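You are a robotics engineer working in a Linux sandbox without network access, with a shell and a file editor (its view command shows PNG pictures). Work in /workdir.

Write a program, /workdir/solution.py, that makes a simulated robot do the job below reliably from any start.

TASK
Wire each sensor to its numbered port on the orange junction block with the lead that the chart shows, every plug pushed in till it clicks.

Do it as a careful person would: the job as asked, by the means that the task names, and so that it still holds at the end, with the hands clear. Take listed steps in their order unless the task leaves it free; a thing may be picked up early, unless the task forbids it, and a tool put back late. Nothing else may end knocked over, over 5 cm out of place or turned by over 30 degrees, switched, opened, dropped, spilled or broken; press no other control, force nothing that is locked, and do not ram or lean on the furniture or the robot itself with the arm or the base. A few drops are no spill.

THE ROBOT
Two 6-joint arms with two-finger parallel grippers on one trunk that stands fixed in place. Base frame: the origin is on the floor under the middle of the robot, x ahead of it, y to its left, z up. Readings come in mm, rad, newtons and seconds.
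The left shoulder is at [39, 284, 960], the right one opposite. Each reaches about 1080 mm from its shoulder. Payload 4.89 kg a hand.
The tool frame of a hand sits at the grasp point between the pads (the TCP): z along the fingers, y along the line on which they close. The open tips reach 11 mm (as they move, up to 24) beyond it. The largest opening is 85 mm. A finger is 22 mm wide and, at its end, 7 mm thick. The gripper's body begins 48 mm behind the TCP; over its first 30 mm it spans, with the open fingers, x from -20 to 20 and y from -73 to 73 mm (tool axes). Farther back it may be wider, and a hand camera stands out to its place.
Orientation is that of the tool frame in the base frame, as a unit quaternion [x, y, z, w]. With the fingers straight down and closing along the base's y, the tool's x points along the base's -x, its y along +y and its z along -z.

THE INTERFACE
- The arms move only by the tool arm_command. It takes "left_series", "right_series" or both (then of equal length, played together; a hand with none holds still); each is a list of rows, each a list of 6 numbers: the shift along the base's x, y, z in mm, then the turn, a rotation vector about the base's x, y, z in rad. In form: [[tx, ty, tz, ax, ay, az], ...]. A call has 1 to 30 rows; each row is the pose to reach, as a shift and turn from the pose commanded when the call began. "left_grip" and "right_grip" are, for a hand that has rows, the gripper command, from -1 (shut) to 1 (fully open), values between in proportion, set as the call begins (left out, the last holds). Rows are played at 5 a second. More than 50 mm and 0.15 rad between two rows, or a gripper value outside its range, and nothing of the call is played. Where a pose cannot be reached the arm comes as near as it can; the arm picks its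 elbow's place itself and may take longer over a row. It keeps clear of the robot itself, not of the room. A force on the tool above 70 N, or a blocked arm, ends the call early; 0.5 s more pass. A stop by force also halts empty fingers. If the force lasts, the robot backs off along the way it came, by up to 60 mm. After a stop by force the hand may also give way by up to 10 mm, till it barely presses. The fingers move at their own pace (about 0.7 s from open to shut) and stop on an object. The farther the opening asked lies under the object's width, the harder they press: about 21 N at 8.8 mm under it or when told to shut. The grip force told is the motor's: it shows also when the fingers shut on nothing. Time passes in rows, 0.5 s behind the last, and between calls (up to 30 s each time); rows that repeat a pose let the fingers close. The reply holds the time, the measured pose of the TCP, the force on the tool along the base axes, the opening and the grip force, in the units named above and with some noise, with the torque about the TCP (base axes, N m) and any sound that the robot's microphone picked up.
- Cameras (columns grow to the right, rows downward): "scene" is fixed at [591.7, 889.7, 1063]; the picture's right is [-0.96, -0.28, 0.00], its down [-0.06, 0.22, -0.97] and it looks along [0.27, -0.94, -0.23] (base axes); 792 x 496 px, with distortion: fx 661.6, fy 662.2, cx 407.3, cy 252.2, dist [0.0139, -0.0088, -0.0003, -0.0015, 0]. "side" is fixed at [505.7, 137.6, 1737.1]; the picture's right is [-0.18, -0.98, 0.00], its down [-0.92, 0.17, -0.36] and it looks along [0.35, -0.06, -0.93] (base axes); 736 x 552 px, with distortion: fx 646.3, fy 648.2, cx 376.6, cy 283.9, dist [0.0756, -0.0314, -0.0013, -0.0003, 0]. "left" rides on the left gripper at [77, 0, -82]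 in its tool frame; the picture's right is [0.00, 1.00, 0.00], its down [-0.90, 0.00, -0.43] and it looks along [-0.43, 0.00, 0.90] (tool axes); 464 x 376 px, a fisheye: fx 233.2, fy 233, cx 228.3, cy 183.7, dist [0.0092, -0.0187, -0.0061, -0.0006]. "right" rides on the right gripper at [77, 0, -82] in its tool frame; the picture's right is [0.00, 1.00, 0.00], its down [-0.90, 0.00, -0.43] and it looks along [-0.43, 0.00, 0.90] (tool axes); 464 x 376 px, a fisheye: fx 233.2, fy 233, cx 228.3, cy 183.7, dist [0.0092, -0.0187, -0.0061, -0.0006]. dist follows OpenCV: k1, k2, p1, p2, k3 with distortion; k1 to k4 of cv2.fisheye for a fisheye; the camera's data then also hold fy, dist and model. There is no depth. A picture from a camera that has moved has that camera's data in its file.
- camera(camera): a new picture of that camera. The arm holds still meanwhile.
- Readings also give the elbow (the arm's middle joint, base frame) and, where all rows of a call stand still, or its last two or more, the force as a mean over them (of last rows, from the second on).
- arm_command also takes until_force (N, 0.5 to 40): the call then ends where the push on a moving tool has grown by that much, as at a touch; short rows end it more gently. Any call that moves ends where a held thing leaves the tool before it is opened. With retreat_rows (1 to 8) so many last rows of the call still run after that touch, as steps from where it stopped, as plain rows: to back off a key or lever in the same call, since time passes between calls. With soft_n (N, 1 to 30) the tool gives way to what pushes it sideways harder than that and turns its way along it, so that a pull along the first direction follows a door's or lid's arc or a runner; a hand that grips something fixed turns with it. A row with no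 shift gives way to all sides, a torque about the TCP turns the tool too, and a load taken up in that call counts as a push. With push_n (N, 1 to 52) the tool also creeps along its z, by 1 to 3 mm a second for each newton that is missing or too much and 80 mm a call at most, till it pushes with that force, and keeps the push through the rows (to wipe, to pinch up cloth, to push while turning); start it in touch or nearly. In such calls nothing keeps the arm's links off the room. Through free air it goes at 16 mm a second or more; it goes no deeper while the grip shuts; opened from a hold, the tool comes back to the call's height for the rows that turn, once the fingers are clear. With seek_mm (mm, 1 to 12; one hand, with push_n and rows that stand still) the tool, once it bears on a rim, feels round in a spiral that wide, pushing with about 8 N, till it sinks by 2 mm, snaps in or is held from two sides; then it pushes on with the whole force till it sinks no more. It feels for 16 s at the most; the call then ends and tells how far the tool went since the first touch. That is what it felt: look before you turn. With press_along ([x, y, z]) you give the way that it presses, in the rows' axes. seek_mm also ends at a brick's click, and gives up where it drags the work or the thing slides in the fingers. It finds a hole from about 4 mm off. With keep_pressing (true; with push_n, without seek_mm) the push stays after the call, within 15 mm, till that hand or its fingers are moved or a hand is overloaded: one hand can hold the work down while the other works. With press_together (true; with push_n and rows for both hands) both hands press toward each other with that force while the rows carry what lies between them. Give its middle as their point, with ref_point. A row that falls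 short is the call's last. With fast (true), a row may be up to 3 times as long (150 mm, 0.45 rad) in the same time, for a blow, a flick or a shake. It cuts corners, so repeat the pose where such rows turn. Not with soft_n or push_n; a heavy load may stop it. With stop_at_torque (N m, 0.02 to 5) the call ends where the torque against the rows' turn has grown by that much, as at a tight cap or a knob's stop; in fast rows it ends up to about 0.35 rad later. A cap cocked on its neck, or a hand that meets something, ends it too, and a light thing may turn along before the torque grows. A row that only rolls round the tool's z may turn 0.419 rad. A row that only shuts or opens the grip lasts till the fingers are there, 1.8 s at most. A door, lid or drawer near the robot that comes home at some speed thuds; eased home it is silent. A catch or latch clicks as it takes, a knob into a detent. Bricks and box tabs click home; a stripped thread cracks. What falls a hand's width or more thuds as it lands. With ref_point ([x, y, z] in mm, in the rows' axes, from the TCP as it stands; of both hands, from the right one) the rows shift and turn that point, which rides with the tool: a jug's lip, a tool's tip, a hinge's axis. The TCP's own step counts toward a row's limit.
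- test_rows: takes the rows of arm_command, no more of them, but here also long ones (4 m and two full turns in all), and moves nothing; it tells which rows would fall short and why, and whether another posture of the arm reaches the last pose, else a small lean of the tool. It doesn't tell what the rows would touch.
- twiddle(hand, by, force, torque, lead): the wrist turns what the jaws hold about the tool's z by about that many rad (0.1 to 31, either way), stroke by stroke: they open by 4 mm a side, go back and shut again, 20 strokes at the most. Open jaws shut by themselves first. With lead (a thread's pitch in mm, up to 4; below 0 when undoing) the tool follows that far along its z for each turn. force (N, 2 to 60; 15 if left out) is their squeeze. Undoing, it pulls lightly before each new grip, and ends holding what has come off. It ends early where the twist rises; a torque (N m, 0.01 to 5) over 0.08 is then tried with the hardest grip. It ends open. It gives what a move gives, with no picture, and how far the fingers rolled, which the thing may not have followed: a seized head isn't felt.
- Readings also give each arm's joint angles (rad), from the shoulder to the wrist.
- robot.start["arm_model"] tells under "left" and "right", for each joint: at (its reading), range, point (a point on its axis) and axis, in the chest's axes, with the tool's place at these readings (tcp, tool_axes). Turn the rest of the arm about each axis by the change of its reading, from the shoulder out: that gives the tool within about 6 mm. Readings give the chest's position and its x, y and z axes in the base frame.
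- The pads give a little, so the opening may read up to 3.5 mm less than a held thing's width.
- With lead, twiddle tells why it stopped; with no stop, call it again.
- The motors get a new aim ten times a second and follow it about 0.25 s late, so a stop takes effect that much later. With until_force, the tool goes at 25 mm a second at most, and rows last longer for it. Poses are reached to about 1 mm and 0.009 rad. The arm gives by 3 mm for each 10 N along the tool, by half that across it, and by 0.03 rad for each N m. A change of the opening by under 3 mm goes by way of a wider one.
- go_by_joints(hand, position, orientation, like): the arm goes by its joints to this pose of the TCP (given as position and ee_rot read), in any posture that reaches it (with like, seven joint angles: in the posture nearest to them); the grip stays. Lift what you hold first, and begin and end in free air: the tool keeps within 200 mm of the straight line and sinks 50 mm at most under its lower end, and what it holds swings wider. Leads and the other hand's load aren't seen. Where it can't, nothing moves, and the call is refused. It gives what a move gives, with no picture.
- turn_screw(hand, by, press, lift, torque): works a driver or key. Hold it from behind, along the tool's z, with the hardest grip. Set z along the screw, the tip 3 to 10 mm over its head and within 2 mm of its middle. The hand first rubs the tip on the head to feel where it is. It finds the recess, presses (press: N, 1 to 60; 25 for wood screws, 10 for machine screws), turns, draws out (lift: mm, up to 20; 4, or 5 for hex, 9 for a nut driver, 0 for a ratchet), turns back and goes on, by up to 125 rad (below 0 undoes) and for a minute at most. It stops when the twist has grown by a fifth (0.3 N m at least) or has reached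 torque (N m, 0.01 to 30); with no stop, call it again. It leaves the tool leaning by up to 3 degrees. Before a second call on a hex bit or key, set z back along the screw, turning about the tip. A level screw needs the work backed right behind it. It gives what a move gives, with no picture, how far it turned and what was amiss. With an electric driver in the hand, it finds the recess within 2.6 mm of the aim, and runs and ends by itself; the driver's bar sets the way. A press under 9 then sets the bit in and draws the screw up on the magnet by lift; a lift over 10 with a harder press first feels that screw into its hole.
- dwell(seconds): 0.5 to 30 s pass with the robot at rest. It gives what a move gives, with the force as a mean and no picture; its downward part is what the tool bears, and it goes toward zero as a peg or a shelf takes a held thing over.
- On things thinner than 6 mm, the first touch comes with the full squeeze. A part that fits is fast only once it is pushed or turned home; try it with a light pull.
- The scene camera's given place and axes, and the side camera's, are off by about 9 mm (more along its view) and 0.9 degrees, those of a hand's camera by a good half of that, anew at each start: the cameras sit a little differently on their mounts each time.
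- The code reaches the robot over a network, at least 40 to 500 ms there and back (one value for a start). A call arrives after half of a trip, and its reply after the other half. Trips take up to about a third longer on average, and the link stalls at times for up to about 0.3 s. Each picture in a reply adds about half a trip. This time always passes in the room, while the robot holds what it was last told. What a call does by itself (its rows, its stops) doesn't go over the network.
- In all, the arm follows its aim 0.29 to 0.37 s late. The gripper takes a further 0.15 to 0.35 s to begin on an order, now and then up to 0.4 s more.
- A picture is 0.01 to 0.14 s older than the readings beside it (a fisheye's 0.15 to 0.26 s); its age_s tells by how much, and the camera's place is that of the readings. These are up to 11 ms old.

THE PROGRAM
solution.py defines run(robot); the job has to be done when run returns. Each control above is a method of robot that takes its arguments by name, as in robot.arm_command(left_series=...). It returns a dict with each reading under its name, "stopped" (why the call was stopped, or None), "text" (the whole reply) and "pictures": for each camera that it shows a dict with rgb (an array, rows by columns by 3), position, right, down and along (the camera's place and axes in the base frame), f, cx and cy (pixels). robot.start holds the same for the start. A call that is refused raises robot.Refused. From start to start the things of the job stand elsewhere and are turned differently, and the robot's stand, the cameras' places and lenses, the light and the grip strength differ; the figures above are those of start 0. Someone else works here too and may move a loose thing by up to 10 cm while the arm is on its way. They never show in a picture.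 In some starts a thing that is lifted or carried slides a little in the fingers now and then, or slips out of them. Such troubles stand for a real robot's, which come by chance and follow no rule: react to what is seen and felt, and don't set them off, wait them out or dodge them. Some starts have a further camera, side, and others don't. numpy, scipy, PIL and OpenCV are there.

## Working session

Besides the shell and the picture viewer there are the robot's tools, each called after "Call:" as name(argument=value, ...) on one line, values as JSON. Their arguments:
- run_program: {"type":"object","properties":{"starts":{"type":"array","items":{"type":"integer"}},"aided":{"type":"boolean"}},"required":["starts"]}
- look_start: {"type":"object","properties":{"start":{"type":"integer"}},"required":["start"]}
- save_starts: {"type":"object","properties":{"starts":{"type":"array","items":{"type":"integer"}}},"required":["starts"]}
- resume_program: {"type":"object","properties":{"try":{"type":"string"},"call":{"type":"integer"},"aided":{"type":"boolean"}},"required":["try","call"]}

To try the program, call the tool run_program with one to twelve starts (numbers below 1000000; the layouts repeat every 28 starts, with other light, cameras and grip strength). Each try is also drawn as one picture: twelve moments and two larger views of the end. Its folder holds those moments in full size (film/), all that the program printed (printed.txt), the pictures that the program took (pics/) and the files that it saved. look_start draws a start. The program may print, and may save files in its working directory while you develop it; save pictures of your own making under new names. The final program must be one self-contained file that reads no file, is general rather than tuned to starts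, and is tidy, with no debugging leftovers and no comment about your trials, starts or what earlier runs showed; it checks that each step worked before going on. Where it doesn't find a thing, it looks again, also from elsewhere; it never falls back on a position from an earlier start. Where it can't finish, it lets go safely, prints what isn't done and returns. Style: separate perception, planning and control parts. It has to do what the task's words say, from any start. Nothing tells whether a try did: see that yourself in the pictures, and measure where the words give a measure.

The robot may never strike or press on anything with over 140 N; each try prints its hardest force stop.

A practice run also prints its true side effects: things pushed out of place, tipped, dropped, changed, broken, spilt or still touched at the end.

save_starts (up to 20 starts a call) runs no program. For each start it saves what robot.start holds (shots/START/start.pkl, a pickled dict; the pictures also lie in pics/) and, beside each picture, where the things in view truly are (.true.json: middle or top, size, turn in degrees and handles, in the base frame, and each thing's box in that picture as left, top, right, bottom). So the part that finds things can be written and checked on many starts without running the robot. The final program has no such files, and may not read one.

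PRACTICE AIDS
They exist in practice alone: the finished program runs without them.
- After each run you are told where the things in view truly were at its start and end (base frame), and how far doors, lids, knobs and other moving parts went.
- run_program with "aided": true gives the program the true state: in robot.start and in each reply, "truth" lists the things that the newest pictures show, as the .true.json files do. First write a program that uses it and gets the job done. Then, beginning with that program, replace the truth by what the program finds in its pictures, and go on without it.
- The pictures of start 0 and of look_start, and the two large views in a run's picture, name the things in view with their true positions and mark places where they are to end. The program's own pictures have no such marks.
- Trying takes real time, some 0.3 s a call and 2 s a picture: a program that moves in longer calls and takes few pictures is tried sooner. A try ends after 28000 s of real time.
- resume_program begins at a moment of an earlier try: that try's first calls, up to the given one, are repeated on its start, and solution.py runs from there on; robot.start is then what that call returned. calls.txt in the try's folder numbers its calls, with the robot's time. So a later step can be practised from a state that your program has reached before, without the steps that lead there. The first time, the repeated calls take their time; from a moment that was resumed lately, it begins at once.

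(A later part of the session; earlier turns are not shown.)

```bash
cd /workdir && ls && wc -l src/*.py && cat dev/build.sh && cat src/00_head.py src/32_plan.py
```

```text
dev
pics
runs
shots
solution.py
src
start0
tmp
  152 src/00_head.py
  137 src/10_view.py
  192 src/12_panel.py
   90 src/14_chart.py
  315 src/16_plug.py
   85 src/30_kin.py
  480 src/32_plan.py
   80 src/50_arm.py
  331 src/52_job.py
 1862 total
#!/bin/sh
# dev build (with logging) or, with "final", the clean one
cd /workdir
if [ "$1" = final ]; then cat src/*.py | grep -v '# DEV$' > solution.py; else cat src/*.py dev/debug.py $1 > solution.py; fi
python3 -c "import solution"
"""Wire each sensor to the port that the chart gives it.

Perception  calibrates the hand cameras on the sockets, reads the chart, finds plugs and cables.
Planning    chooses the next plug, a grip for it and the poses that take it to its socket.
Control     moves the arms and checks every step.

Lengths are in mm and angles in rad, in the base frame unless a name says otherwise.
"""
from collections import defaultdict
from dataclasses import dataclass, field
from functools import lru_cache, partial
from itertools import permutations, product

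import cv2
import numpy as np
from scipy import ndimage
from scipy.optimize import least_squares, linear_sum_assignment
from scipy.spatial import cKDTree
from scipy.spatial.transform import Rotation

SIDES = ("left", "right")
OUTWARD = {"left": 1.0, "right": -1.0}
AHEAD, LEFTWARD, UP = np.eye(3)

# A plug, measured back from its tip: black pin, metal nut, coloured body, strain relief.
PIN_END, NUT_END, BODY_END, PLUG_LENGTH = 10.0, 24.0, 44.5, 55.0
PIN_RADIUS, PLUG_RADIUS, CABLE_RADIUS = 4.0, 7.0, 2.5
CABLE_LENGTH = 480.0

# The junction block and the sensors.
BLOCK_LENGTH = 250.0
SOCKET_HEIGHT = 40.0
LABEL_TO_PORT = 23.0

# The room that the chart takes up, from the middle of its number fields.
CHART_MIDDLE, CHART_HALF_SIZE = np.array([-165.0, 25.0, -40.0]), np.array([220.0, 160.0, 40.0])

# The hand, in its tool frame.
CAMERA_PLACE = np.array([77.0, 0.0, -82.0])
FINGER_TIP, PAD_HALF_WIDTH, FULL_OPENING = 23.5, 11.0, 85.0

# How the work is done.
GRIP_SPOT = 33.0
RELEASE_OPENING = 24.0
SLACK_SHARE = 0.8
FREE_HEIGHT = 315.0


class Trouble(Exception):
    """A step did not work."""


def unit(v):
    v = np.asarray(v, float)
    return v / (np.linalg.norm(v, axis=-1, keepdims=True) + 1e-12)


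def level(v):
    """The horizontal part of a vector."""
    return np.asarray(v, float) * [1.0, 1.0, 0.0]


def turn(rotation_vector):
    return Rotation.from_rotvec(rotation_vector).as_matrix()


def turn_between(start_axes, end_axes):
    return Rotation.from_matrix(end_axes @ start_axes.T).as_rotvec()


def angle_between(a, b):
    return float(np.arccos(np.clip(unit(a) @ unit(b), -1.0, 1.0)))


def frame(z, x_hint):
    """Axes (as columns) with the given z, and with x as near to the hint as can be."""
    z = unit(z)
    x = unit(x_hint - z * (x_hint @ z))
    return np.column_stack([x, np.cross(z, x), z])


def joined(clouds):
    return np.vstack([np.empty((0, 3)), *(np.reshape(cloud, (-1, 3)) for cloud in clouds)])


def ramp(value, zero_at, one_at):
    return np.clip((value - zero_at) / (one_at - zero_at), 0.0, 1.0)


@dataclass
class Pose:
    place: np.ndarray
    axes: np.ndarray

    def shifted(self, by):
        return Pose(self.place + by, self.axes)

    def turned(self, rotation_vector, pivot):
        rotation = turn(rotation_vector)
        return Pose(pivot + rotation @ (self.place - pivot), rotation @ self.axes)

    def to_base(self, points):
        return points @ self.axes.T + self.place

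    def from_base(self, points):
        return (points - self.place) @ self.axes


@dataclass
class Box:
    pose: Pose
    half: np.ndarray

    def corners(self, margin=0.0):
        return self.pose.to_base(np.array(list(product((-1, 1), repeat=3))) * (self.half + margin))

    def distance(self, points):
        """Distance of points from the box, below zero inside."""
        beyond = np.abs(self.pose.from_base(points)) - self.half
        return np.linalg.norm(np.maximum(beyond, 0.0), axis=-1) + np.minimum(beyond.max(axis=-1), 0.0)


@lru_cache(maxsize=None)
def hand_boxes(opening):
    """The hand's shape in its tool frame. The first two boxes are the fingertips."""
    def box(centre, half, rotation=(0.0, 0.0, 0.0)):
        return Box(Pose(np.array(centre, float), turn(rotation)), np.array(half, float))

    inner = opening / 2
    tip = FINGER_TIP - (inner - 7.0) ** 2 / 100
    swing = np.arcsin((inner - 7.0) / 57)
    boxes = [box((0, s * (inner + 3.7), tip - 19), (PAD_HALF_WIDTH, 3.7, 19)) for s in (-1, 1)]
    for s in (-1, 1):
        boxes += [box((0, s * (inner + 16), tip - 44), (14, 16, 7)),
                  box((0, s * (inner / 2 + 9), tip / 2 - 66), (19, 6, 28), (-s * swing, 0, 0)),
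                  box((0, s * (0.58 * inner + 40), 0.4 * tip - 0.4 * inner - 47), (14, 7, 32),
                      (s * (0.66 - 0.017 * inner), 0, 0))]
    return boxes + [box((0, 0, -71), (13, 40, 23)),
                    box((0, 0, -186), (30, 38, 96)),
                    box((0, 0, -186), (38, 30, 96)),
                    box((-43, 0, -94), (13, 18, 18)),
                    box((83, 0, -94), (15, 15, 13), (0, -0.445, 0)),
                    box((54, 0, -109), (19, 6, 5), (0, -0.445, 0))]


@lru_cache(maxsize=None)
def hand_points(opening):
    """Points all over the hand, in its tool frame."""
    steps = np.array(list(product((-1, 1), (-1, 1), (-1, 0, 1))))
    return joined(box.pose.to_base(steps * box.half) for box in hand_boxes(opening))


# ---- Grips ---------------------------------------------------------------------------

def both_ways(*sizes):
    return (0.0, *(sign * size for size in sizes for sign in (-1, 1)))


@dataclass
class GripStyle:
    """What a grip may be like: its distance from the plug's tip and the angle between fingers and plug
    (each the best first), its turn about the plug and its turn about the vertical."""
    spots: tuple
    pitches: tuple
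    rolls: tuple = both_ways(0.09, 0.16)
    yaws: tuple = both_ways(*np.arange(1, 9) / 10)


FOR_PLUGGING = GripStyle((GRIP_SPOT, 29.0, 38.0), (0.79, 0.96, 1.12))
FOR_LIFTING = GripStyle((GRIP_SPOT, 39.0, 25.0, 17.0), (1.55, 1.25, 1.85, 0.96, 2.2, 0.7))


@dataclass
class Grip:
    side: str
    plug: Plug
    from_tip: float
    pose: Pose
    opening: float
    held: Plug
    cost: float


def radius_at(from_tip):
    return PLUG_RADIUS if from_tip < BODY_END else CABLE_RADIUS


def housing_tops(bench, spacing):
    return joined(plane_grid(box.pose.shifted(box.half[2] * UP),
                             *(np.linspace(-half, half, int(2 * half / spacing) + 2) for half in box.half[:2]))
                  for box in bench.housings)


class Obstacles:
    """What a hand at a plug has to keep clear of (housings, other plugs, the chart) or had better not touch (cables)."""

    def __init__(self, bench, target, from_tip=GRIP_SPOT):
        self.bench = bench
        rings = [plug.point(np.arange(4.0, 70 if plug in bench.seated else 50, 5))[:, None]
                 + ring_points([6.5], 8) @ frame(plug.axis, np.array([0.6, 0.3, 0.7])).T
                 for plug in bench.plugs if plug is not target]
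        own = cable_points(plug.cable for plug in bench.plugs if plug.colour == target.colour)
        cables = [cable_points(plug.cable for plug in bench.plugs if plug.colour != target.colour),
                  own[np.linalg.norm(np.cross(own - target.middle, target.axis), axis=1) > 9]]
        self.solid, self.cables = (points[np.linalg.norm(level(points - target.point(from_tip)), axis=1) < 190]
                                   for points in (joined([*rings, housing_tops(bench, 4)]), joined(cables)))

    def room(self, pose, opening):
        """The least distance of the fingertips, and of the rest of the hand, from anything solid."""
        boxes, local = hand_boxes(opening), pose.from_base(self.solid)
        distances = [box.distance(local).min(initial=50.0) for box in boxes]
        corners = pose.to_base(np.vstack([box.corners() for box in boxes]))
        chart = self.bench.chart.board.distance(corners).min() - 4
        table = corners[16:, 2].min() - self.bench.panel.table_height
        return min(distances[:2]), min(*distances[2:], chart, table)

    def cable_in_the_way(self, pose, opening):
        """About how many millimetres of cable the hand meets as it comes down to a pose."""
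        lowered = pose.from_base(self.cables[:, None] - np.outer([0.0, 15.0, 35.0, 60.0, 90.0], UP))
        return 2 * np.any([box.distance(lowered) < 2 for box in hand_boxes(opening)], axis=(0, 2)).sum()

    def cable_pinched(self, pose, opening):
        """About how many millimetres of cable lie where the fingertips land and close, or are taken down there."""
        sweep = Box(Pose((FINGER_TIP - 19) * UP, np.eye(3)), np.array([PAD_HALF_WIDTH, opening / 2 + 7.4, 19]))
        lowered = pose.from_base(self.cables[:, None] - np.outer([-CABLE_RADIUS, 15.0], UP))
        return 2 * ramp(sweep.distance(lowered).min(axis=1), 4.0, 1.0).sum()


def grip_pose(plug, table_height, opening, pitch, roll, yaw, from_tip):
    """A pose that takes a plug with the lower corners of the pads, the fingers at `pitch` to its axis.

    With a yaw the closing fingers turn the plug by that much. Also gives how far the corners reach past the
    plug's axis, and the plug as it will lie in the tool frame."""
    axis = turn(yaw * UP) @ plug.axis
    down = turn(roll * axis) @ frame(axis, -UP)[:, 0]
    axes = frame(np.cos(pitch) * axis + np.sin(pitch) * down, axis)
    spot, radius = plug.point(from_tip), radius_at(from_tip)
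    lowest = table_height + 0.1 * radius + (opening / 2 + 7) * abs(axes[2, 1])
    bite = min(15.0 - radius, (spot[2] - lowest) / -down[2])
    corner = np.array([-PAD_HALF_WIDTH * np.sign(np.cos(pitch)), 0.0, FINGER_TIP])
    contact = corner - bite * (down @ axes) + np.clip(-bite / np.tan(2 * pitch), -9, 9) * (axis @ axes)
    held = Plug(plug.colour, contact + (from_tip - PLUG_LENGTH / 2) * (axis @ axes), axis @ axes)
    return Pose(spot - axes @ contact, axes), bite, held


def best_grip(plug, style, bench, arms, dearest):
    """The cheapest grip on a plug that one of the arms reaches with room for its hand, or None."""
    spots = style.spots
    radius, pitch_weight = radius_at(spots[0]), 1.7 / np.ptp(style.pitches)
    choices = sorted((pitch_weight * abs(pitch - style.pitches[0]) + 2 * abs(roll) + 5 * abs(yaw)
                      + 0.1 * abs(spot - spots[0]) + 0.15 * (6 - margin), pitch, roll, yaw, spot, margin)
                     for pitch, roll, yaw, spot, margin in product(style.pitches, style.rolls, style.yaws, spots, (6, 3)))
    obstacles, best = Obstacles(bench, plug, spots[0]), None
    for cost, pitch, roll, yaw, spot, margin in choices:
        if cost >= dearest:
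            break
        opening = round(2 * (PLUG_RADIUS / np.cos(yaw) + 9 * abs(np.tan(yaw)) + margin))
        pose, bite, held = grip_pose(plug, bench.panel.table_height, opening, pitch, roll, yaw, spot)
        sides = [side for side, arm in arms.items()
                 if bite > 0.55 * radius and arm.reaches(pose) and arm.reaches(pose.shifted(50 * UP))]
        if not sides:
            continue
        tips, rest = obstacles.room(pose, opening)
        if tips < 1 or rest < 3:
            continue
        cost += (0.5 * max(0.0, radius - 1 - bite) + 0.3 * max(0.0, 5 - tips) + 0.15 * max(0.0, 10 - rest)
                 + min(10.0, 1.5 * obstacles.cable_pinched(pose, opening))
                 + min(5.0, 0.035 * obstacles.cable_in_the_way(pose, opening)))
        if cost < dearest:
            side = max(sides, key=lambda side: OUTWARD[side] * pose.to_base(-200 * UP)[1])
            best, dearest = Grip(side, plug, spot, pose, opening, held, cost), cost
    return best


def is_fenced(plug, place, bench):
    """Whether lifting a lead at a place would draw it up through the loop of a wired one."""
    return any(area_distance(loop, place)[0] < 3 and passes_under(plug, loop) for loop in bench.loops)


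def plug_grip(plug, style, bench, arms, dearest):
    """The cheapest grip of a style on a loose plug, or None."""
    return None if is_fenced(plug, plug.middle, bench) else best_grip(plug, style, bench, arms, dearest)


def cable_grip(plug, best_length, bench, arms, dearest, for_mate=False):
    """The cheapest grip on a plug's cable near a length from that plug (or from its mate), or None.

    The grip's plug is a stand-in: it lies where the plug would be if the cable ran straight from the fingers."""
    lengths = TRACE_STEP * np.arange(len(plug.cable))
    lengths, sign = (CABLE_LENGTH - lengths, -1) if for_mate else (lengths, 1)
    best = None
    for i in sorted(range(2, len(lengths) - 1), key=lambda i: abs(lengths[i] - best_length)):
        place, axis = plug.cable[i], sign * unit(plug.cable[i - 1] - plug.cable[i + 1])
        extra = 1.5 + 0.03 * abs(lengths[i] - best_length)
        if extra < dearest and abs(axis[2]) < 0.8 and not (plug in bench.loose and is_fenced(plug, place, bench)):
            stand_in = Plug(plug.colour, place + (lengths[i] + PLUG_LENGTH / 2) * axis, axis)
            style = GripStyle((PLUG_LENGTH + lengths[i],), FOR_LIFTING.pitches, both_ways(0.3, 0.6), both_ways(0.3, 0.6))
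            grip = best_grip(stand_in, style, bench, arms, min(dearest - extra, 6.0))
            if grip:
                grip.cost += extra
                best, dearest = grip, grip.cost
    return best


def lifting_grip(plug, bench, arms):
    """The cheapest grip, on a loose plug or on its cable, that will do to lay it down elsewhere, or None."""
    grip = plug_grip(plug, FOR_LIFTING, bench, arms, 8.0)
    return cable_grip(plug, 0.0, bench, arms, grip.cost if grip else 12.0) or grip


# ---- Carrying ------------------------------------------------------------------------

def holding_pose(held, tip, axis, beyond):
    """The hand's pose that puts the held plug's tip at a place, along an axis, with the fingers toward `beyond`."""
    axes = frame(axis, beyond) @ frame(held.axis, np.cross(held.axis, LEFTWARD)).T
    return Pose(tip - axes @ held.tip, axes)


def plugging_pose(held, tip, heading):
    return holding_pose(held, tip, -UP, heading)


def carrying_pose(held, tip, heading, arm):
    """The most upright pose in reach with the held plug's tip at a place. Its cable then falls toward the heading."""
    plugging = plugging_pose(held, tip, heading)
    for angle in np.arange(angle_between(plugging.axes[:, 2], -UP), 0.0, -0.15):
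        pose = plugging.turned(angle * np.cross(UP, heading), tip)
        if arm.reaches(pose.shifted(80 * UP)):
            return pose
    return plugging


def usual_hold(colour):
    return Plug(colour, np.array([-6.0, 0.0, 16.0]), unit([1, 0, 1]))


def plugging_heading(held, plug, bench, arm):
    """The best heading for a hand that holds a plug in its seat, or None if the arm cannot do that."""
    obstacles, choices = Obstacles(bench, plug), []
    for swing in np.arange(-7, 8) * 0.13:
< truncated lines 365-386 >
...ds."""
    poses = [goals[0], *arm.path(goals[0], goals[1:], 25.0, 0.12)]
    cables = [plug.cable if not held or plug.colour != held.colour else plug.cable[:14 * (plug in bench.seated)]
              for plug in bench.plugs]
    things = joined([housing_tops(bench, 20), *(plug.point(np.array([BODY_END, 70.0])) for plug in bench.seated), *cables])
    if held:
        hand = joined([held.tip * min(1.0, 60 / np.linalg.norm(held.tip)), hand_points(2 * PLUG_RADIUS)])
    else:
        hand = hand_points(FULL_OPENING)
    ground, lifts = cKDTree(level(things)), []
    for pose in poses:
        points = pose.to_base(hand)
        pairs = ground.sparse_distance_matrix(cKDTree(level(points)), 22.0, output_type="ndarray")
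        lifts.append((things[pairs["i"], 2] - points[pairs["j"], 2] + 15).max(initial=0.0))
    apart = np.abs(np.subtract.outer(*[np.arange(len(poses))] * 2))
    lifts = np.max(lifts - 20 * np.maximum(apart - 1, 0), axis=1)
    return [pose.shifted(lift * UP) for pose, lift in zip(poses, lifts)]


def carrying_way(held, hand, socket, heading, bench, arm):
    """A way from the table to above a socket. It keeps low, so that the rest of the lead is not thrown over,
    and passes between the panel and the lead's own cable, so that this gets no curl."""
    block, plug = bench.panel.block, held.to_base(hand)
    start, end = block.from_base(plug.tip), block.from_base(socket)
    height = 55.0 if bench.seated_of(held.colour) else 25.0
    best_depth = max(start[1], 150.0) if plug.axis @ (socket - plug.tip) > 0 else start[1] - 110
    if any((block.from_base(mate.middle)[0] - start[0]) * (end[0] - block.from_base(mate.middle)[0]) > 0
           for mate in bench.seated_of(held.colour)):
        best_depth = 170.0
    choices = []
    for depth in np.arange(0.0, 201, 40):
        tips = [tethered(block.to_base(np.array([start[0] + share * (end[0] - start[0]), depth, height])),
                         held.colour, 0.0, bench) for share in (0.35, 0.85)]
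        way = clear_way([hand.shifted(max(20.0, 15 - start[2]) * UP),
                         *(carrying_pose(held, tip, bench.panel.away, arm) for tip in tips),
                         plugging_pose(held, socket + (height + 5) * UP, heading)], bench, arm, held)
        choices.append((max(pose.place[2] for pose in way) + 0.25 * abs(depth - best_depth), way))
    return min(choices, key=lambda choice: choice[0])[1]


def laying_spots(now, from_tip, socket, bench):
    """Places to lay a plug that is held at some distance from its tip, with their costs, the cheapest first."""
    block, slack = bench.panel.block, ramp(from_tip, 75, 135)
    across, depth, swing = np.mgrid[-420:421:20, 70:236:15, 0:6.2:0.35].reshape(3, -1)
    middles = block.to_base(np.column_stack([across, depth, np.full_like(depth, PLUG_RADIUS - SOCKET_HEIGHT)]))
    axes = np.column_stack([np.cos(swing), np.sin(swing), 0 * swing]) @ block.axes.T
    others = [plug for plug in bench.plugs if plug.colour != now.colour]
    things = cKDTree(level(joined([bench.panel.sockets, *(plug.cable for plug in others),
                                   *(plug.point(np.arange(0.0, PLUG_LENGTH, 5)) for plug in bench.plugs)])))
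    space = np.min([things.query(level(middles + length * axes))[0] for length in (-30, 0, 25)], axis=0)
    costs = 0.2 * np.maximum(0.0, 40 - space) + 0.008 * np.abs(depth - 125)
    for loop in bench.loops:
        costs += 0.15 * np.maximum(0.0, 45 - area_distance(loop, middles))
    moves = level(middles - now.middle)
    costs += 0.004 * (np.linalg.norm(moves, axis=1) + np.abs(across - block.from_base(socket)[0]))
    costs += 3 * slack * (1 + np.sum(unit(moves) * axes, axis=1)) + 0.3 * (1 - axes @ now.axis)
    for mate in bench.seated_of(now.colour) + bench.loose_of(now.colour):
        seated = mate in bench.seated
        pulls = level(middles - (mate.middle if seated else mate.cable[-1]))
        costs += 1.5 * (1 - slack) * (1 - np.sum(unit(pulls) * axes, axis=1))
        costs += 0.02 * np.maximum(0.0, np.abs(np.linalg.norm(pulls, axis=1) - 250) - 60)
        if seated:
            spans = np.linalg.norm(pulls + (PLUG_LENGTH / 2 - from_tip) * axes, axis=1)
            costs += 100 * (spans > SLACK_SHARE * (CABLE_LENGTH - from_tip))
    return ((costs[i], Plug(now.colour, middles[i], axes[i])) for i in np.argsort(costs)[:1500] if costs[i] < 100)


def laying_pose(held, grip, hand, socket, bench, arms):
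    """The hand's pose that lays the held plug on a free spot where it is easy to take again, or None."""
    best, lowest = None, np.inf
    for cost, plug in laying_spots(held.to_base(hand), grip.from_tip, socket, bench):
        if cost >= lowest:
            break
        flat, again = (holding_pose(hold, plug.tip, plug.axis, -UP) for hold in (held, usual_hold(held.colour)))
        poses = (flat.turned(lean * bench.panel.rightward, plug.point(grip.from_tip)).shifted(25 * lean * UP)
                 for lean in (0.0, 0.25, 0.5))
        pose = next(filter(arms[grip.side].reaches, poses), None)
        cost += 4 * all(not arm.reaches(again.shifted(20 * bench.panel.away)) for arm in arms.values())
        if pose and cost < lowest:
            obstacles = Obstacles(bench, plug, (grip.from_tip + GRIP_SPOT) / 2)
            if min(*obstacles.room(pose, RELEASE_OPENING), *obstacles.room(again, RELEASE_OPENING)) > 6:
                best, lowest = pose, cost
    return best


def laying_way(held, grip, hand, goal, bench, arm):
    """A way to just above a laying pose. A plug that dangles over the panel is hoisted, any other is drawn along."""
    dangling = max(0.0, grip.from_tip - GRIP_SPOT)
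    if bench.panel.block.from_base(held.to_base(hand).tip)[1] > 30:
        goals = [hand.shifted(25 * UP)]
    else:
        height = bench.panel.block.place[2] + 90 + dangling
        places = [hand.place, goal.place + dangling * level(goal.axes @ held.axis)]
        goals = [Pose(tethered(level(place) + height * UP, held.colour, grip.from_tip, bench), pose.axes)
                 for place, pose in zip(places, (hand, goal))]
    return clear_way([*goals, goal.shifted(25 * UP)], bench, arm, held)


def flipping_way(plug, from_tip, held, hand, bench):
    """A way that swings the loop of a wired lead, held at some distance from a plug, over to the panel's front."""
    panel, spot = bench.panel, held.to_base(hand).point(from_tip)
    span = next(mate for mate in bench.seated_of(plug.colour) if mate is not plug).middle - plug.middle
    near, far = 0.95 * SLACK_SHARE * np.array([from_tip - PLUG_LENGTH, CABLE_LENGTH + PLUG_LENGTH - from_tip])
    share = np.clip((near ** 2 - far ** 2) / (2 * span @ span) + 0.5, 0.0, 1.0)
    hinge = plug.point(PLUG_LENGTH) + share * span
    radius = np.sqrt(max(0.0, min(near ** 2 - share ** 2 * (span @ span), far ** 2)))
    angles = np.linspace(np.arctan2((spot - hinge)[2], (spot - hinge) @ panel.away), 3.1, 16)
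    places = hinge + radius * (np.outer(np.cos(angles), panel.away) + np.outer(np.sin(angles), UP))
    places += np.outer(ramp(angles - angles[0], 1.0, 0.0), spot - places[0])
    lean = np.arctan2(hand.axes[:, 2] @ panel.away, -hand.axes[2, 2])
    return [hand.turned(angle * panel.rightward, spot).shifted(place - spot)
            for angle, place in zip(np.minimum(0.7 * (angles - angles[0]), 1.3 - lean), places)]


def rising_pose(hand, panel):
    """A pose above all cables with the fingers straight down, so that none stays on them."""
    rise = max(0.0, panel.block.place[2] + FREE_HEIGHT - hand.place[2])
    return Pose(hand.place + rise * UP, frame(-UP, np.cross(hand.axes[:, 1], -UP)))


# ---- The order of the work -----------------------------------------------------------

PLUG_IN, LAY_DOWN, FLIP = "plug in", "lay down", "flip"


@dataclass
class Step:
    action: str
    plug: Plug
    grip: Grip
    socket: np.ndarray = None

    @property
    def cost(self):
        return max(0.2 * self.grip.cost, self.grip.cost - 4) if self.action == PLUG_IN else 4 + 0.2 * self.grip.cost


@dataclass
class Effort:
    """The steps spent on a lead since its last click, and how many of the latest ones failed."""
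    steps: int = 0
    failures: int = 0

    @property
    def needs_moving(self):
        return self.failures % 3 == 2


def hindrance(first, later, bench):
    """How much the loop of a lead, once wired, would lie over a later lead, and behind that one's sockets."""
    block, plugs = bench.panel.block, bench.loose_of(later.colour)
    left, right = np.sort(block.from_base(np.array(first.sockets))[:, 0])
    depth = np.interp(right - left, [140, 200, 275, 330], [195, 170, 105, 90])

    def inside(points):
        shares = (block.from_base(joined(points))[:, :2] - [(left + right) / 2, 0]) / [(right - left) / 2 + 20, depth]
        return ramp(np.linalg.norm(shares, axis=1), 1.25, 0.9).sum()

    spanned = sum(left < block.from_base(socket)[0] < right for socket in bench.open_sockets(later))
    return inside(plug.middle for plug in plugs) + 0.05 * inside(plug.cable for plug in plugs), spanned * depth / 400


def lead_costs(bench):
    """For each lead still to wire, the least hindrance among all the orders that begin with it."""
    wires = {wire.colour: wire for wire in bench.chart.wires if bench.open_sockets(wire)}
    pairs = {(a, b): np.array(hindrance(wires[a], wires[b], bench)) for a, b in permutations(wires, 2)}

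    def total(order):
        sums = [sum((pairs[a, b] for b in order[i + 1:]), np.zeros(2)) for i, a in enumerate(order)]
        return sum(min(covered, 1.0) + spanned for covered, spanned in sums)

    return {colour: 3 * min(total(order) for order in permutations(wires) if order[0] == colour) for colour in wires}


def socket_for(plug, wire, bench):
    """The socket that a loose plug has to take so that the bend, which its cable keeps, spans the sockets untwisted."""
    sockets = sorted(bench.open_sockets(wire), key=lambda socket: socket @ bench.panel.rightward)
    mates = [mate for mate in bench.loose_of(plug.colour) if mate is not plug]
    outline = joined([plug.cable, *(mate.cable[::-1] for mate in mates), *(mate.tip for mate in mates)]) - plug.tip
    bends_left = np.cross(outline[:-1], outline[1:])[:, 2].sum() > 0
    return sockets[-1 if bends_left else 0]


def plug_step(plug, socket, bench, arms, effort):
    """The best thing to do with a loose plug, or None: into its socket if it can be taken well, else to a better place."""
    seat = seated_plug(plug.colour, socket)
    able = {side: arm for side, arm in arms.items()
            if not effort.needs_moving and plugging_heading(usual_hold(plug.colour), seat, bench, arm) is not None}
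    grip = plug_grip(plug, FOR_PLUGGING, bench, able, 7.5)
    if grip:
        return Step(PLUG_IN, plug, grip, socket)
    grip = lifting_grip(plug, bench, arms)
    return grip and Step(LAY_DOWN, plug, grip, socket)


def flipping_step(bench, arms, efforts):
    """A step that takes the loop of the lead just wired off the leads that it covers, or None."""
    loop = bench.seated_of(bench.seated[-1].colour) if bench.seated else []
    if len(loop) < 2 or efforts[loop[0].colour].steps > 1:
        return None
    if not any(area_distance(loop, plug.middle)[0] < 20 or np.sum(area_distance(loop, plug.cable) < 0) > 3
               for plug in bench.loose):
        return None
    grips = [(plug, cable_grip(plug, CABLE_LENGTH / 2, bench, arms, 9.0)) for plug in loop]
    steps = [Step(FLIP, plug, grip) for plug, grip in grips if grip and grip.from_tip > 0.4 * CABLE_LENGTH]
    return min(steps, key=lambda step: step.cost, default=None)


def fetching_step(wire, bench, arms):
    """A step that brings the unseen plug of a begun lead back by its cable, or None."""
    plug = bench.seated_of(wire.colour)[0]
    grip = cable_grip(plug, 30.0, bench, arms, 11.0, for_mate=True)
    return grip and Step(LAY_DOWN, plug, grip, bench.open_sockets(wire)[0])


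def turn_cost(plug, socket, wire, bench):
    """How ill it suits to begin a lead with this plug: its mate should stay behind it, and toward the other socket."""
    toward_other = unit(sum(wire.sockets) - 2 * socket)
    return sum(3 * ramp((plug.point(100.0) - mate.point(100.0)) @ bench.panel.away, 0, 30)
               + 6 * ramp((mate.middle - socket) @ toward_other, 20, -20)
               for mate in bench.loose_of(plug.colour) if mate is not plug)


def next_step(bench, arms, efforts):
    """The step to do next, or None. A begun lead is finished first."""
    best = flipping_step(bench, arms, efforts)
    if best:
        return best
    costs, candidates, lowest = lead_costs(bench), [], np.inf
    for wire in (wire for wire in bench.chart.wires if bench.open_sockets(wire)):
        plugs, effort, begun = bench.loose_of(wire.colour), efforts[wire.colour], len(bench.seated_of(wire.colour))
        rank = costs[wire.colour] + 1.5 * effort.steps + 4 * (2 - begun - len(plugs)) - 14 * begun
        sockets = [socket_for(plug, wire, bench) for plug in plugs]
        turn_costs = [turn_cost(plug, socket, wire, bench) for plug, socket in zip(plugs, sockets)]
        for plug, socket, cost in zip(plugs, sockets, turn_costs):
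            candidates.append((rank + cost - min(turn_costs) + 4 * (plug.likeness < SURE),
                               partial(plug_step, plug, socket, bench, arms, effort)))
        if begun and not plugs:
            candidates.append((rank, partial(fetching_step, wire, bench, arms)))
    for rank, plan in sorted(candidates, key=lambda candidate: candidate[0]):
        step = plan() if rank < lowest else None
        if step and rank + step.cost < lowest:
            best, lowest = step, rank + step.cost
    return best


# ---- Places to look from -------------------------------------------------------------

def survey_poses(panel, spread, depth, height, lean):
    """Poses of both hands with their cameras to either side of the panel's middle."""
    middle = (panel.sockets.min(axis=0) + panel.sockets.max(axis=0)) / 2
    return {side: camera_pose(middle + panel.block.axes @ [-OUTWARD[side] * spread, depth, height], panel.away, lean)
            for side in SIDES}


def watching_pose(side, place, bench, arm):
    """A pose above the cables from which the free hand sees the other hand's plug from the side."""
    panel, choices = bench.panel, []
    outward, rise = -OUTWARD[side] * panel.rightward, max(85.0, panel.block.place[2] + 165 - place[2])
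    for aside, behind in ((205, 95), (225, 45), (275, 60)):
        pose = camera_pose(place + aside * outward + behind * panel.away + rise * UP,
                           (0.75 - 0.0055 * behind) * panel.away - outward, 0.8)
        choices.append(clear_way([pose], bench, arm)[0])
    return min(choices, key=lambda pose: round(pose.place[2]))


def parking_pose(side, panel):
    """A pose that leaves the table to the other hand."""
    return camera_pose(np.array([560.0, OUTWARD[side] * 480, panel.table_height + 340]), AHEAD, 0.3)
```

```bash
cd /workdir && cat src/50_arm.py src/52_job.py
```

```text
# ======================================================================================
# Control
# ======================================================================================

class Arms:
    """Moves both arms and keeps their latest readings."""

    ROWS_PER_CALL = 20
    GIVE = 0.45

    def __init__(self, robot):
        self.robot = robot
        self.readings = dict(robot.start)
        self.kinematics = {side: Kinematics(side, robot.start) for side in SIDES}
        self.sounds = []

    def pose(self, side):
        return Pose(np.array(self.readings[f"{side}_position"], float),
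                    Rotation.from_quat(self.readings[f"{side}_ee_rot"]).as_matrix())

    def gap(self, side):
        return self.readings[f"{side}_finger_gap"]

    def force(self, side):
        return np.array(self.readings.get(f"{side}_mean force", self.readings[f"{side}_wrist_force"]), float)

    def picture(self, side):
        return self.robot.camera(camera=side)["pictures"][side]

    def play(self, paths, openings=None, **options):
        """Play one call of poses for one hand or both. Returns why it stopped early, or None."""
        for side, path in paths.items():
            now = self.pose(side)
            options[f"{side}_series"] = [
                [*(pose.place - now.place).tolist(), *turn_between(now.axes, pose.axes).tolist()] for pose in path]
        for side, opening in (openings or {}).items():
            options[f"{side}_grip"] = 2.0 * opening / FULL_OPENING - 1.0
        self.readings = self.robot.arm_command(**options)
        if self.readings.get("heard"):
            self.sounds.append(str(self.readings["heard"]))
        return self.readings["stopped"]

    def move(self, goals, openings=None, step=40.0, step_angle=0.125, **options):
        """Take each named hand through its list of poses and let it settle. Returns why it stopped, or None."""
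        paths = {side: self.kinematics[side].path(self.pose(side), poses, step, step_angle)
                 for side, poses in goals.items()}
        length = max(map(len, paths.values())) + 1
        paths = {side: path + path[-1:] * (length - len(path)) for side, path in paths.items()}
        for first in range(0, length, self.ROWS_PER_CALL):
            part = {side: path[first:first + self.ROWS_PER_CALL] for side, path in paths.items()}
            stopped = self.play(part, openings if first == 0 else None, **options)
            if stopped:
                return stopped
            if any(np.linalg.norm(self.force(side)) > options.get("until_force", np.inf) + 1.5 for side in part):
                return "the force grew"
            if any(np.linalg.norm(self.pose(side).place - path[-1].place) > 8.0
                   or np.linalg.norm(turn_between(self.pose(side).axes, path[-1].axes)) > 0.022
                   for side, path in part.items()):
                return "the arm fell short"
        return None

    def ease(self, side, poses, step=2.5, tug=2.2):
        """Move so slowly that a tug stops the hand before it pulls a plug out. Returns why it stopped, or None."""
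        stopped = self.move({side: poses}, step=step, step_angle=step / 110, until_force=tug)
        DEBUG("TUG", stopped[:20], self.force(side), self.pose(side).place) if stopped else 0  # DEV
        return stopped

    def heard(self, *words):
        return any(word in sound for word in words for sound in self.sounds)

    def relax(self, side):
        """Take back the push that a hand still exerts downward."""
        push = self.force(side)[2]
        if push > 3:
            self.play({side: [self.pose(side).shifted(self.GIVE * push * UP)] * 2})

    def grip(self, side, opening):
        self.play({side: [self.pose(side)] * 3}, {side: opening})


# The cameras' spread, depth and height from the panel's middle, and the hands' lean.
# From the first two places no cable can reach the hands.
SURVEY_PLACES = ((150, -70, 395, 0.2), (180, -300, 300, 0.3), (100, -130, 280, 0.22), (250, -20, 235, 0.3),
                 (120, 30, 225, 0.15), (380, -60, 260, 0.1))


class Job:
    """Carries the wiring out step by step."""

    def __init__(self, robot):
        self.arms = Arms(robot)
        self.mounts = {side: np.zeros(6) for side in SIDES}
        self.bench = None
        self.views = []
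        self.efforts = defaultdict(Effort)

    # ---- Looking ----

    def go(self, poses, openings=None):
        """Take empty hands to poses, over the cables that are known."""
        arms, ways = self.arms, {side: [pose] for side, pose in poses.items()}
        if self.bench:
            ways = {side: clear_way([arms.pose(side), *way], self.bench, arms.kinematics[side]) for side, way in ways.items()}
        stopped = arms.move(ways, openings)
        if stopped:
            raise Trouble(f"a move ended early: {stopped}")

    def view(self, side):
        hands = [(self.arms.pose(each), round(self.arms.gap(each))) for each in SIDES]
        return View(self.arms.picture(side), self.mounts[side], hands)

    def look(self, poses):
        self.go(poses, dict.fromkeys(poses, FULL_OPENING))
        return [self.view(side) for side in poses]

    def study_panel(self, attempt):
        """Find the block, then measure its ports and the sensors from several sides."""
        ahead, aside, height = ((620, 0, 1130), (560, 90, 1190), (660, -90, 1160), (500, 0, 1230))[attempt]
        views = self.look({side: camera_pose(np.array([ahead, aside + 150 * OUTWARD[side], height]), AHEAD, 0.1)
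                           for side in SIDES})
        block = find_block(views)

        def look_at_block(spread, swing, slant, distance):
            return self.look({side: aimed_pose(block.place - OUTWARD[side] * spread * block.axes[:, 0],
                                               turn(OUTWARD[side] * swing * UP) @ block.axes[:, 1],
                                               slant + 0.05 * attempt, distance + 10 * attempt) for side in SIDES})

        views += look_at_block(120, 0.0, 0.15, 260)
        ports = find_ports(views, block)
        block = row_pose(ports)
        for place in ((160, -0.8, 0.55, 190), (170, 0.0, 0.65, 175), (150, 1.3, -0.2, 185)):
            views += look_at_block(*place)
        for mount in self.mounts.values():
            mount[:] = 0.0
        return measure_panel(views, list(self.mounts.values()), ports)

    def study_chart(self, panel, attempt):
        aside, distance = ((150, 390), (260, 420), (0, 420), (-180, 440), (120, 480))[attempt]
        return read_chart(self.look({
            side: aimed_pose(panel.block.to_base(np.array([aside - 100 * OUTWARD[side], 370, 110])),
                             panel.away, 1.15, distance) for side in SIDES}), panel)

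    def study(self):
        panel = first_success(self.study_panel, 4)
        chart = first_success(lambda attempt: self.study_chart(panel, attempt), 5)
        self.bench = Bench(panel, chart)

    def survey(self):
        """Check the seated plugs, find the loose ones and trace the cables. While a plug is missing, look further."""
        bench, self.views = self.bench, []
        for count, place in enumerate(SURVEY_PLACES, 1):
            self.views += self.look(survey_poses(bench.panel, *place))
            if count == 2:
                bench.loose = []
                bench.trace_cables(self.views)
            if count < 4:
                continue
            bench.seated = [plug for plug in bench.seated if is_there(self.views, plug)]
            wanted = {wire.colour: len(bench.open_sockets(wire)) for wire in bench.chart.wires}
            bench.loose = [plug for colour, number in wanted.items() if number
                           for plug in find_plugs(self.views, colour, bench)[:number]
                           if plug.likeness > SURE or not self.efforts[colour].failures]
            if sum(plug.likeness > SURE for plug in bench.loose) == sum(wanted.values()):
                break
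        bench.trace_cables(self.views)
        DEBUG_SURVEY(self)  # DEV

    # ---- Taking a plug ----

    def follow(self, side, plug):
        """Look closely at a loose plug and bring its place up to date. Returns whether it had moved."""
        def likeness(candidate):
            return plug_likeness(close, plug_maps(close, plug.colour), candidate.middle[None], candidate.axis[None],
                                 shown_weights(close, candidate))[0]

        bench, close = self.bench, self.view(side)
        seen = fit_plug([*self.views, close], plug, bench.plug_height)
        others = [other for other in find_plugs([close], plug.colour, bench)
                  if np.linalg.norm(other.middle - plug.middle) < 30 and other.axis @ plug.axis > 0.5]
        moved = bool(others) and likeness(others[0]) > likeness(seen) + 0.12
        seen = others[0] if moved else seen
        DEBUG_PLUG(self, f"close {likeness(seen):.2f}" + " MOVED" * int(moved), seen)  # DEV
        if likeness(seen) < 0.33:
            raise Trouble(f"the {plug.colour} plug is not where it was")
        self.views = [close] if moved else [*self.views, close]
        plug.middle, plug.axis = seen.middle, seen.axis
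        return moved

    def approach(self, step):
        """Bring the open fingers just above a plug or cable. Returns the grip for where it lies now."""
        arms, bench, grip, side = self.arms, self.bench, step.grip, step.grip.side
        arm = {side: arms.kinematics[side]}
        self.go({side: rising_pose(arms.pose(side), bench.panel),
                 other_side(side): parking_pose(other_side(side), bench.panel)})
        self.go({side: Pose(rising_pose(grip.pose, bench.panel).place, grip.pose.axes)}, {side: 45.0})
        arms.move({side: [grip.pose.shifted(75 * UP)]}, step=20)
        for height in (25, 20):
            if grip.plug is step.plug and (self.follow(side, step.plug) or grip is step.grip):
                grip = best_grip(step.plug, FOR_PLUGGING if step.action == PLUG_IN else FOR_LIFTING, bench, arm, 9.5)
            if grip is None:
                raise Trouble(f"there is no room to take the {step.plug.colour} plug")
            arms.move({side: [grip.pose.shifted(height * UP)]}, {side: grip.opening}, step=10, until_force=6)
        DEBUG_GRIP(self, grip)  # DEV
        return grip

    def take(self, grip):
        """Close the fingers on a plug or its cable. Returns the plug in the tool frame."""
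        arms, side = self.arms, grip.side
        arms.move({side: [grip.pose]}, step=4, until_force=4)
        DEBUG("landed", arms.pose(side).place - grip.pose.place, arms.force(side))  # DEV
        if arms.pose(side).place[2] - grip.pose.place[2] > 3.0:
            raise Trouble(f"the fingers met something beside the {grip.plug.colour} plug")
        arms.grip(side, 0.0)
        DEBUG("gap", arms.gap(side), arms.readings[side + "_gripper_force"], arms.force(side))  # DEV
        if abs(arms.gap(side) - 2 * radius_at(grip.from_tip)) > 2.8:
            raise Trouble(f"the fingers stopped {arms.gap(side):.1f} mm apart at the {grip.plug.colour} lead")
        held = grip.held.to_base(grip.pose).from_base(arms.pose(side))
        arms.relax(side)
        return Plug(held.colour, held.middle * [1, 0, 1], unit(held.axis * [1, 0, 1]))

    def holds(self, side):
        return 1.5 < self.arms.gap(side) < RELEASE_OPENING - 4

    def carry(self, side, way):
        """Follow a way with a lead in the hand. Where something holds it up, go back a little and try higher."""
        arms = self.arms
        for _ in range(3):
            start = arms.pose(side)
            stopped = arms.ease(side, way, step=3.5)
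            if not self.holds(side):
                raise Trouble(f"the lead has slipped out of the {side} hand")
            if not stopped:
                return
            way = [start, *way]
            passed = np.argmin([np.linalg.norm(pose.place - arms.pose(side).place) for pose in way])
            way = way[max(0, passed - 2):]
            arms.move({side: way[:1]}, step=10)
            way = [*(pose.shifted(35 * UP) for pose in way), way[-1]]
        raise Trouble(f"the {side} hand was held up: {stopped}")

    def lay_down(self, grip, held, socket):
        """Put the held plug on a free spot of the table."""
        arms, bench, side = self.arms, self.bench, grip.side
        goal = laying_pose(held, grip, arms.pose(side), socket, bench, arms.kinematics)
        if goal is None:
            raise Trouble(f"there is no free spot for the {held.colour} plug")
        DEBUG_PLUG(self, "lay", held.to_base(goal))  # DEV
        self.carry(side, laying_way(held, grip, arms.pose(side), goal, bench, arms.kinematics[side]))
        arms.move({side: [goal]}, step=4, until_force=3)

    # ---- Plugging in ----

    def inspect(self, side, held):
        """See how the plug lies in the fingers now."""
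        arms, watcher = self.arms, other_side(side)
        pose = watching_pose(watcher, held.to_base(arms.pose(side)).middle, self.bench, arms.kinematics[watcher])
        above = Pose(rising_pose(pose, self.bench.panel).place, pose.axes)
        self.go({watcher: above}, {watcher: 40.0})
        arms.ease(watcher, [pose], step=5.0)
        seen = fit_held_plug(self.view(side), self.view(watcher), arms.pose(side), held)
        DEBUG_HELD(self, side, held, seen)  # DEV
        if arms.ease(watcher, [above], step=3.5):
            self.withdraw(watcher, 0.0)
        self.go({watcher: parking_pose(watcher, self.bench.panel)})
        if seen.likeness < 0.38 or abs(seen.axis[1]) > 0.2:
            raise Trouble(f"the {held.colour} plug sits badly in the fingers")
        return seen

    def push(self, side, force, rows=12, **options):
        """Press straight down. Returns whether that made a click."""
        self.arms.play({side: [self.arms.pose(side)] * rows}, push_n=force, press_along=[0, 0, -1], **options)
        return self.arms.heard("snap", "click")

    def press_home(self, side, held, socket, heading, sweep):
        """Lower the plug into its socket and push till it clicks. Returns whether it did.

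        With a sweep the pin comes in from that side, which pushes a cable off the socket."""
        arms = self.arms

        def lower(height, aside=0.0, **options):
            arms.move({side: [plugging_pose(held, socket + height * UP + aside, heading)]}, **options)

        def depth():
            return socket[2] - held.to_base(arms.pose(side)).tip[2]

        arms.sounds.clear()
        lower(25, sweep, step=12)
        lower(3, sweep, step=4, until_force=5)
        DEBUG("low", held.to_base(arms.pose(side)).tip - socket, arms.force(side))  # DEV
        if depth() < -9:
            return False
        lower(2.5, step=3, until_force=5)
        lower(-6, step=2, until_force=4)
        DEBUG("touch", held.to_base(arms.pose(side)).tip - socket, arms.force(side))  # DEV
        if depth() < -3.5 or not self.holds(side):
            return False
        clicked = self.push(side, 14)
        DEBUG("push", depth(), arms.force(side), arms.sounds)  # DEV
        if not clicked and depth() < 3 and self.holds(side):
            clicked = self.push(side, 20, rows=3, seek_mm=5)
            DEBUG("seek", arms.readings.get(f"the {side} tool went since the first touch"), depth(), arms.sounds)  # DEV
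        for force in (21, 29):
            if not clicked and 2 < depth() < 14 and self.holds(side):
                clicked = self.push(side, force, rows=8)
                DEBUG("push", force, depth(), arms.force(side), arms.sounds)  # DEV
        return clicked

    def plug_in(self, grip, held, socket):
        """Take the held plug to its socket and click it in. If that fails, lay it down again."""
        arms, bench, side = self.arms, self.bench, grip.side
        arm, seat = arms.kinematics[side], seated_plug(held.colour, socket)

        def heading_for(hold):
            heading = plugging_heading(hold, seat, bench, arm)
            if heading is None:
                raise Trouble(f"the {hold.colour} plug cannot be put in as it is held")
            return heading

        try:
            self.carry(side, carrying_way(held, arms.pose(side), socket, heading_for(held), bench, arm))
            for sweep in (0.0, -16.0, 16.0):
                held = self.inspect(side, held)
                heading = heading_for(held)
                if self.press_home(side, held, socket, heading, sweep * bench.panel.away):
                    bench.seated.append(seat)
                    return
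                arms.relax(side)
                self.carry(side, [plugging_pose(held, socket + 60 * UP, heading)])
            raise Trouble(f"the {held.colour} plug did not click")
        except Trouble:
            if self.holds(side):
                self.lay_down(grip, held, socket)
            raise

    def withdraw(self, side, back):
        """Draw a hand back along itself and up out of the cables. If one clings to it, tip the hand and try again."""
        arms, panel = self.arms, self.bench.panel
        pose = arms.pose(side)
        pose = pose.shifted(-back * pose.axes[:, 2])
        if not arms.ease(side, [pose, rising_pose(pose, panel)]):
            return
        for tilt in ((0, 0), (0, -1.1), (0, 1.0), (1.0, 0), (-1.0, 0)):
            DEBUG_LOOK(self)  # DEV
            arms.move({side: [arms.pose(side).shifted(20 * unit(arms.force(side) - UP))]}, step=5, until_force=8)
            top = rising_pose(arms.pose(side), panel)
            tipped = Pose(arms.pose(side).place, top.axes @ turn([*tilt, 0]))
            if not arms.ease(side, [tipped, Pose(top.place, tipped.axes), top], step=1.5, tug=5.0):
                return
        raise Trouble(f"a cable clings to the {side} hand")

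    def let_go(self, side, back=30.0):
        self.arms.relax(side)
        self.arms.grip(side, max(RELEASE_OPENING, self.arms.gap(side)))
        self.withdraw(side, back)

    def do(self, step):
        side, colour = step.grip.side, step.plug.colour
        effort = self.efforts[colour]
        try:
            grip = self.approach(step)
            held = self.take(grip)
            self.bench.loose = [plug for plug in self.bench.loose if plug is not step.plug]
            if step.action == PLUG_IN:
                self.plug_in(grip, held, step.socket)
            elif step.action == LAY_DOWN:
                self.lay_down(grip, held, step.socket)
            else:
                self.arms.ease(side, flipping_way(step.plug, grip.from_tip, held, self.arms.pose(side), self.bench))
            self.efforts[colour] = Effort() if step.action == PLUG_IN else Effort(effort.steps + 1)
        except Trouble as trouble:
            print(f"Trying again: {trouble}.")
            self.efforts[colour] = Effort(effort.steps + 1, effort.failures + 1)
        self.let_go(side, 100.0 if step.action == FLIP else 30.0)

    def wire_all(self):
        for _ in range(22):
            self.survey()
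            step = next_step(self.bench, self.arms.kinematics, self.efforts)
            if step is None:
                return
            DEBUG_STEP(self, step)  # DEV
            self.do(step)

    def unwired(self):
        return [wire.colour for wire in self.bench.chart.wires if self.bench.open_sockets(wire)]


def other_side(side):
    return SIDES[side == "left"]


def first_success(action, attempts):
    """The result of the first numbered attempt at an action that meets no trouble."""
    for attempt in range(attempts - 1):
        try:
            return action(attempt)
        except Trouble as trouble:
            print(f"Looking again: {trouble}.")
    return action(attempts - 1)


def run(robot):
    job = Job(robot)
    DEBUG_START(job)  # DEV
    try:
        job.study()
        job.wire_all()
    except Trouble as trouble:
        print(f"Giving up: {trouble}.")
    DEBUG_END(job)  # DEV
    print("Not wired:", job.unwired())
```

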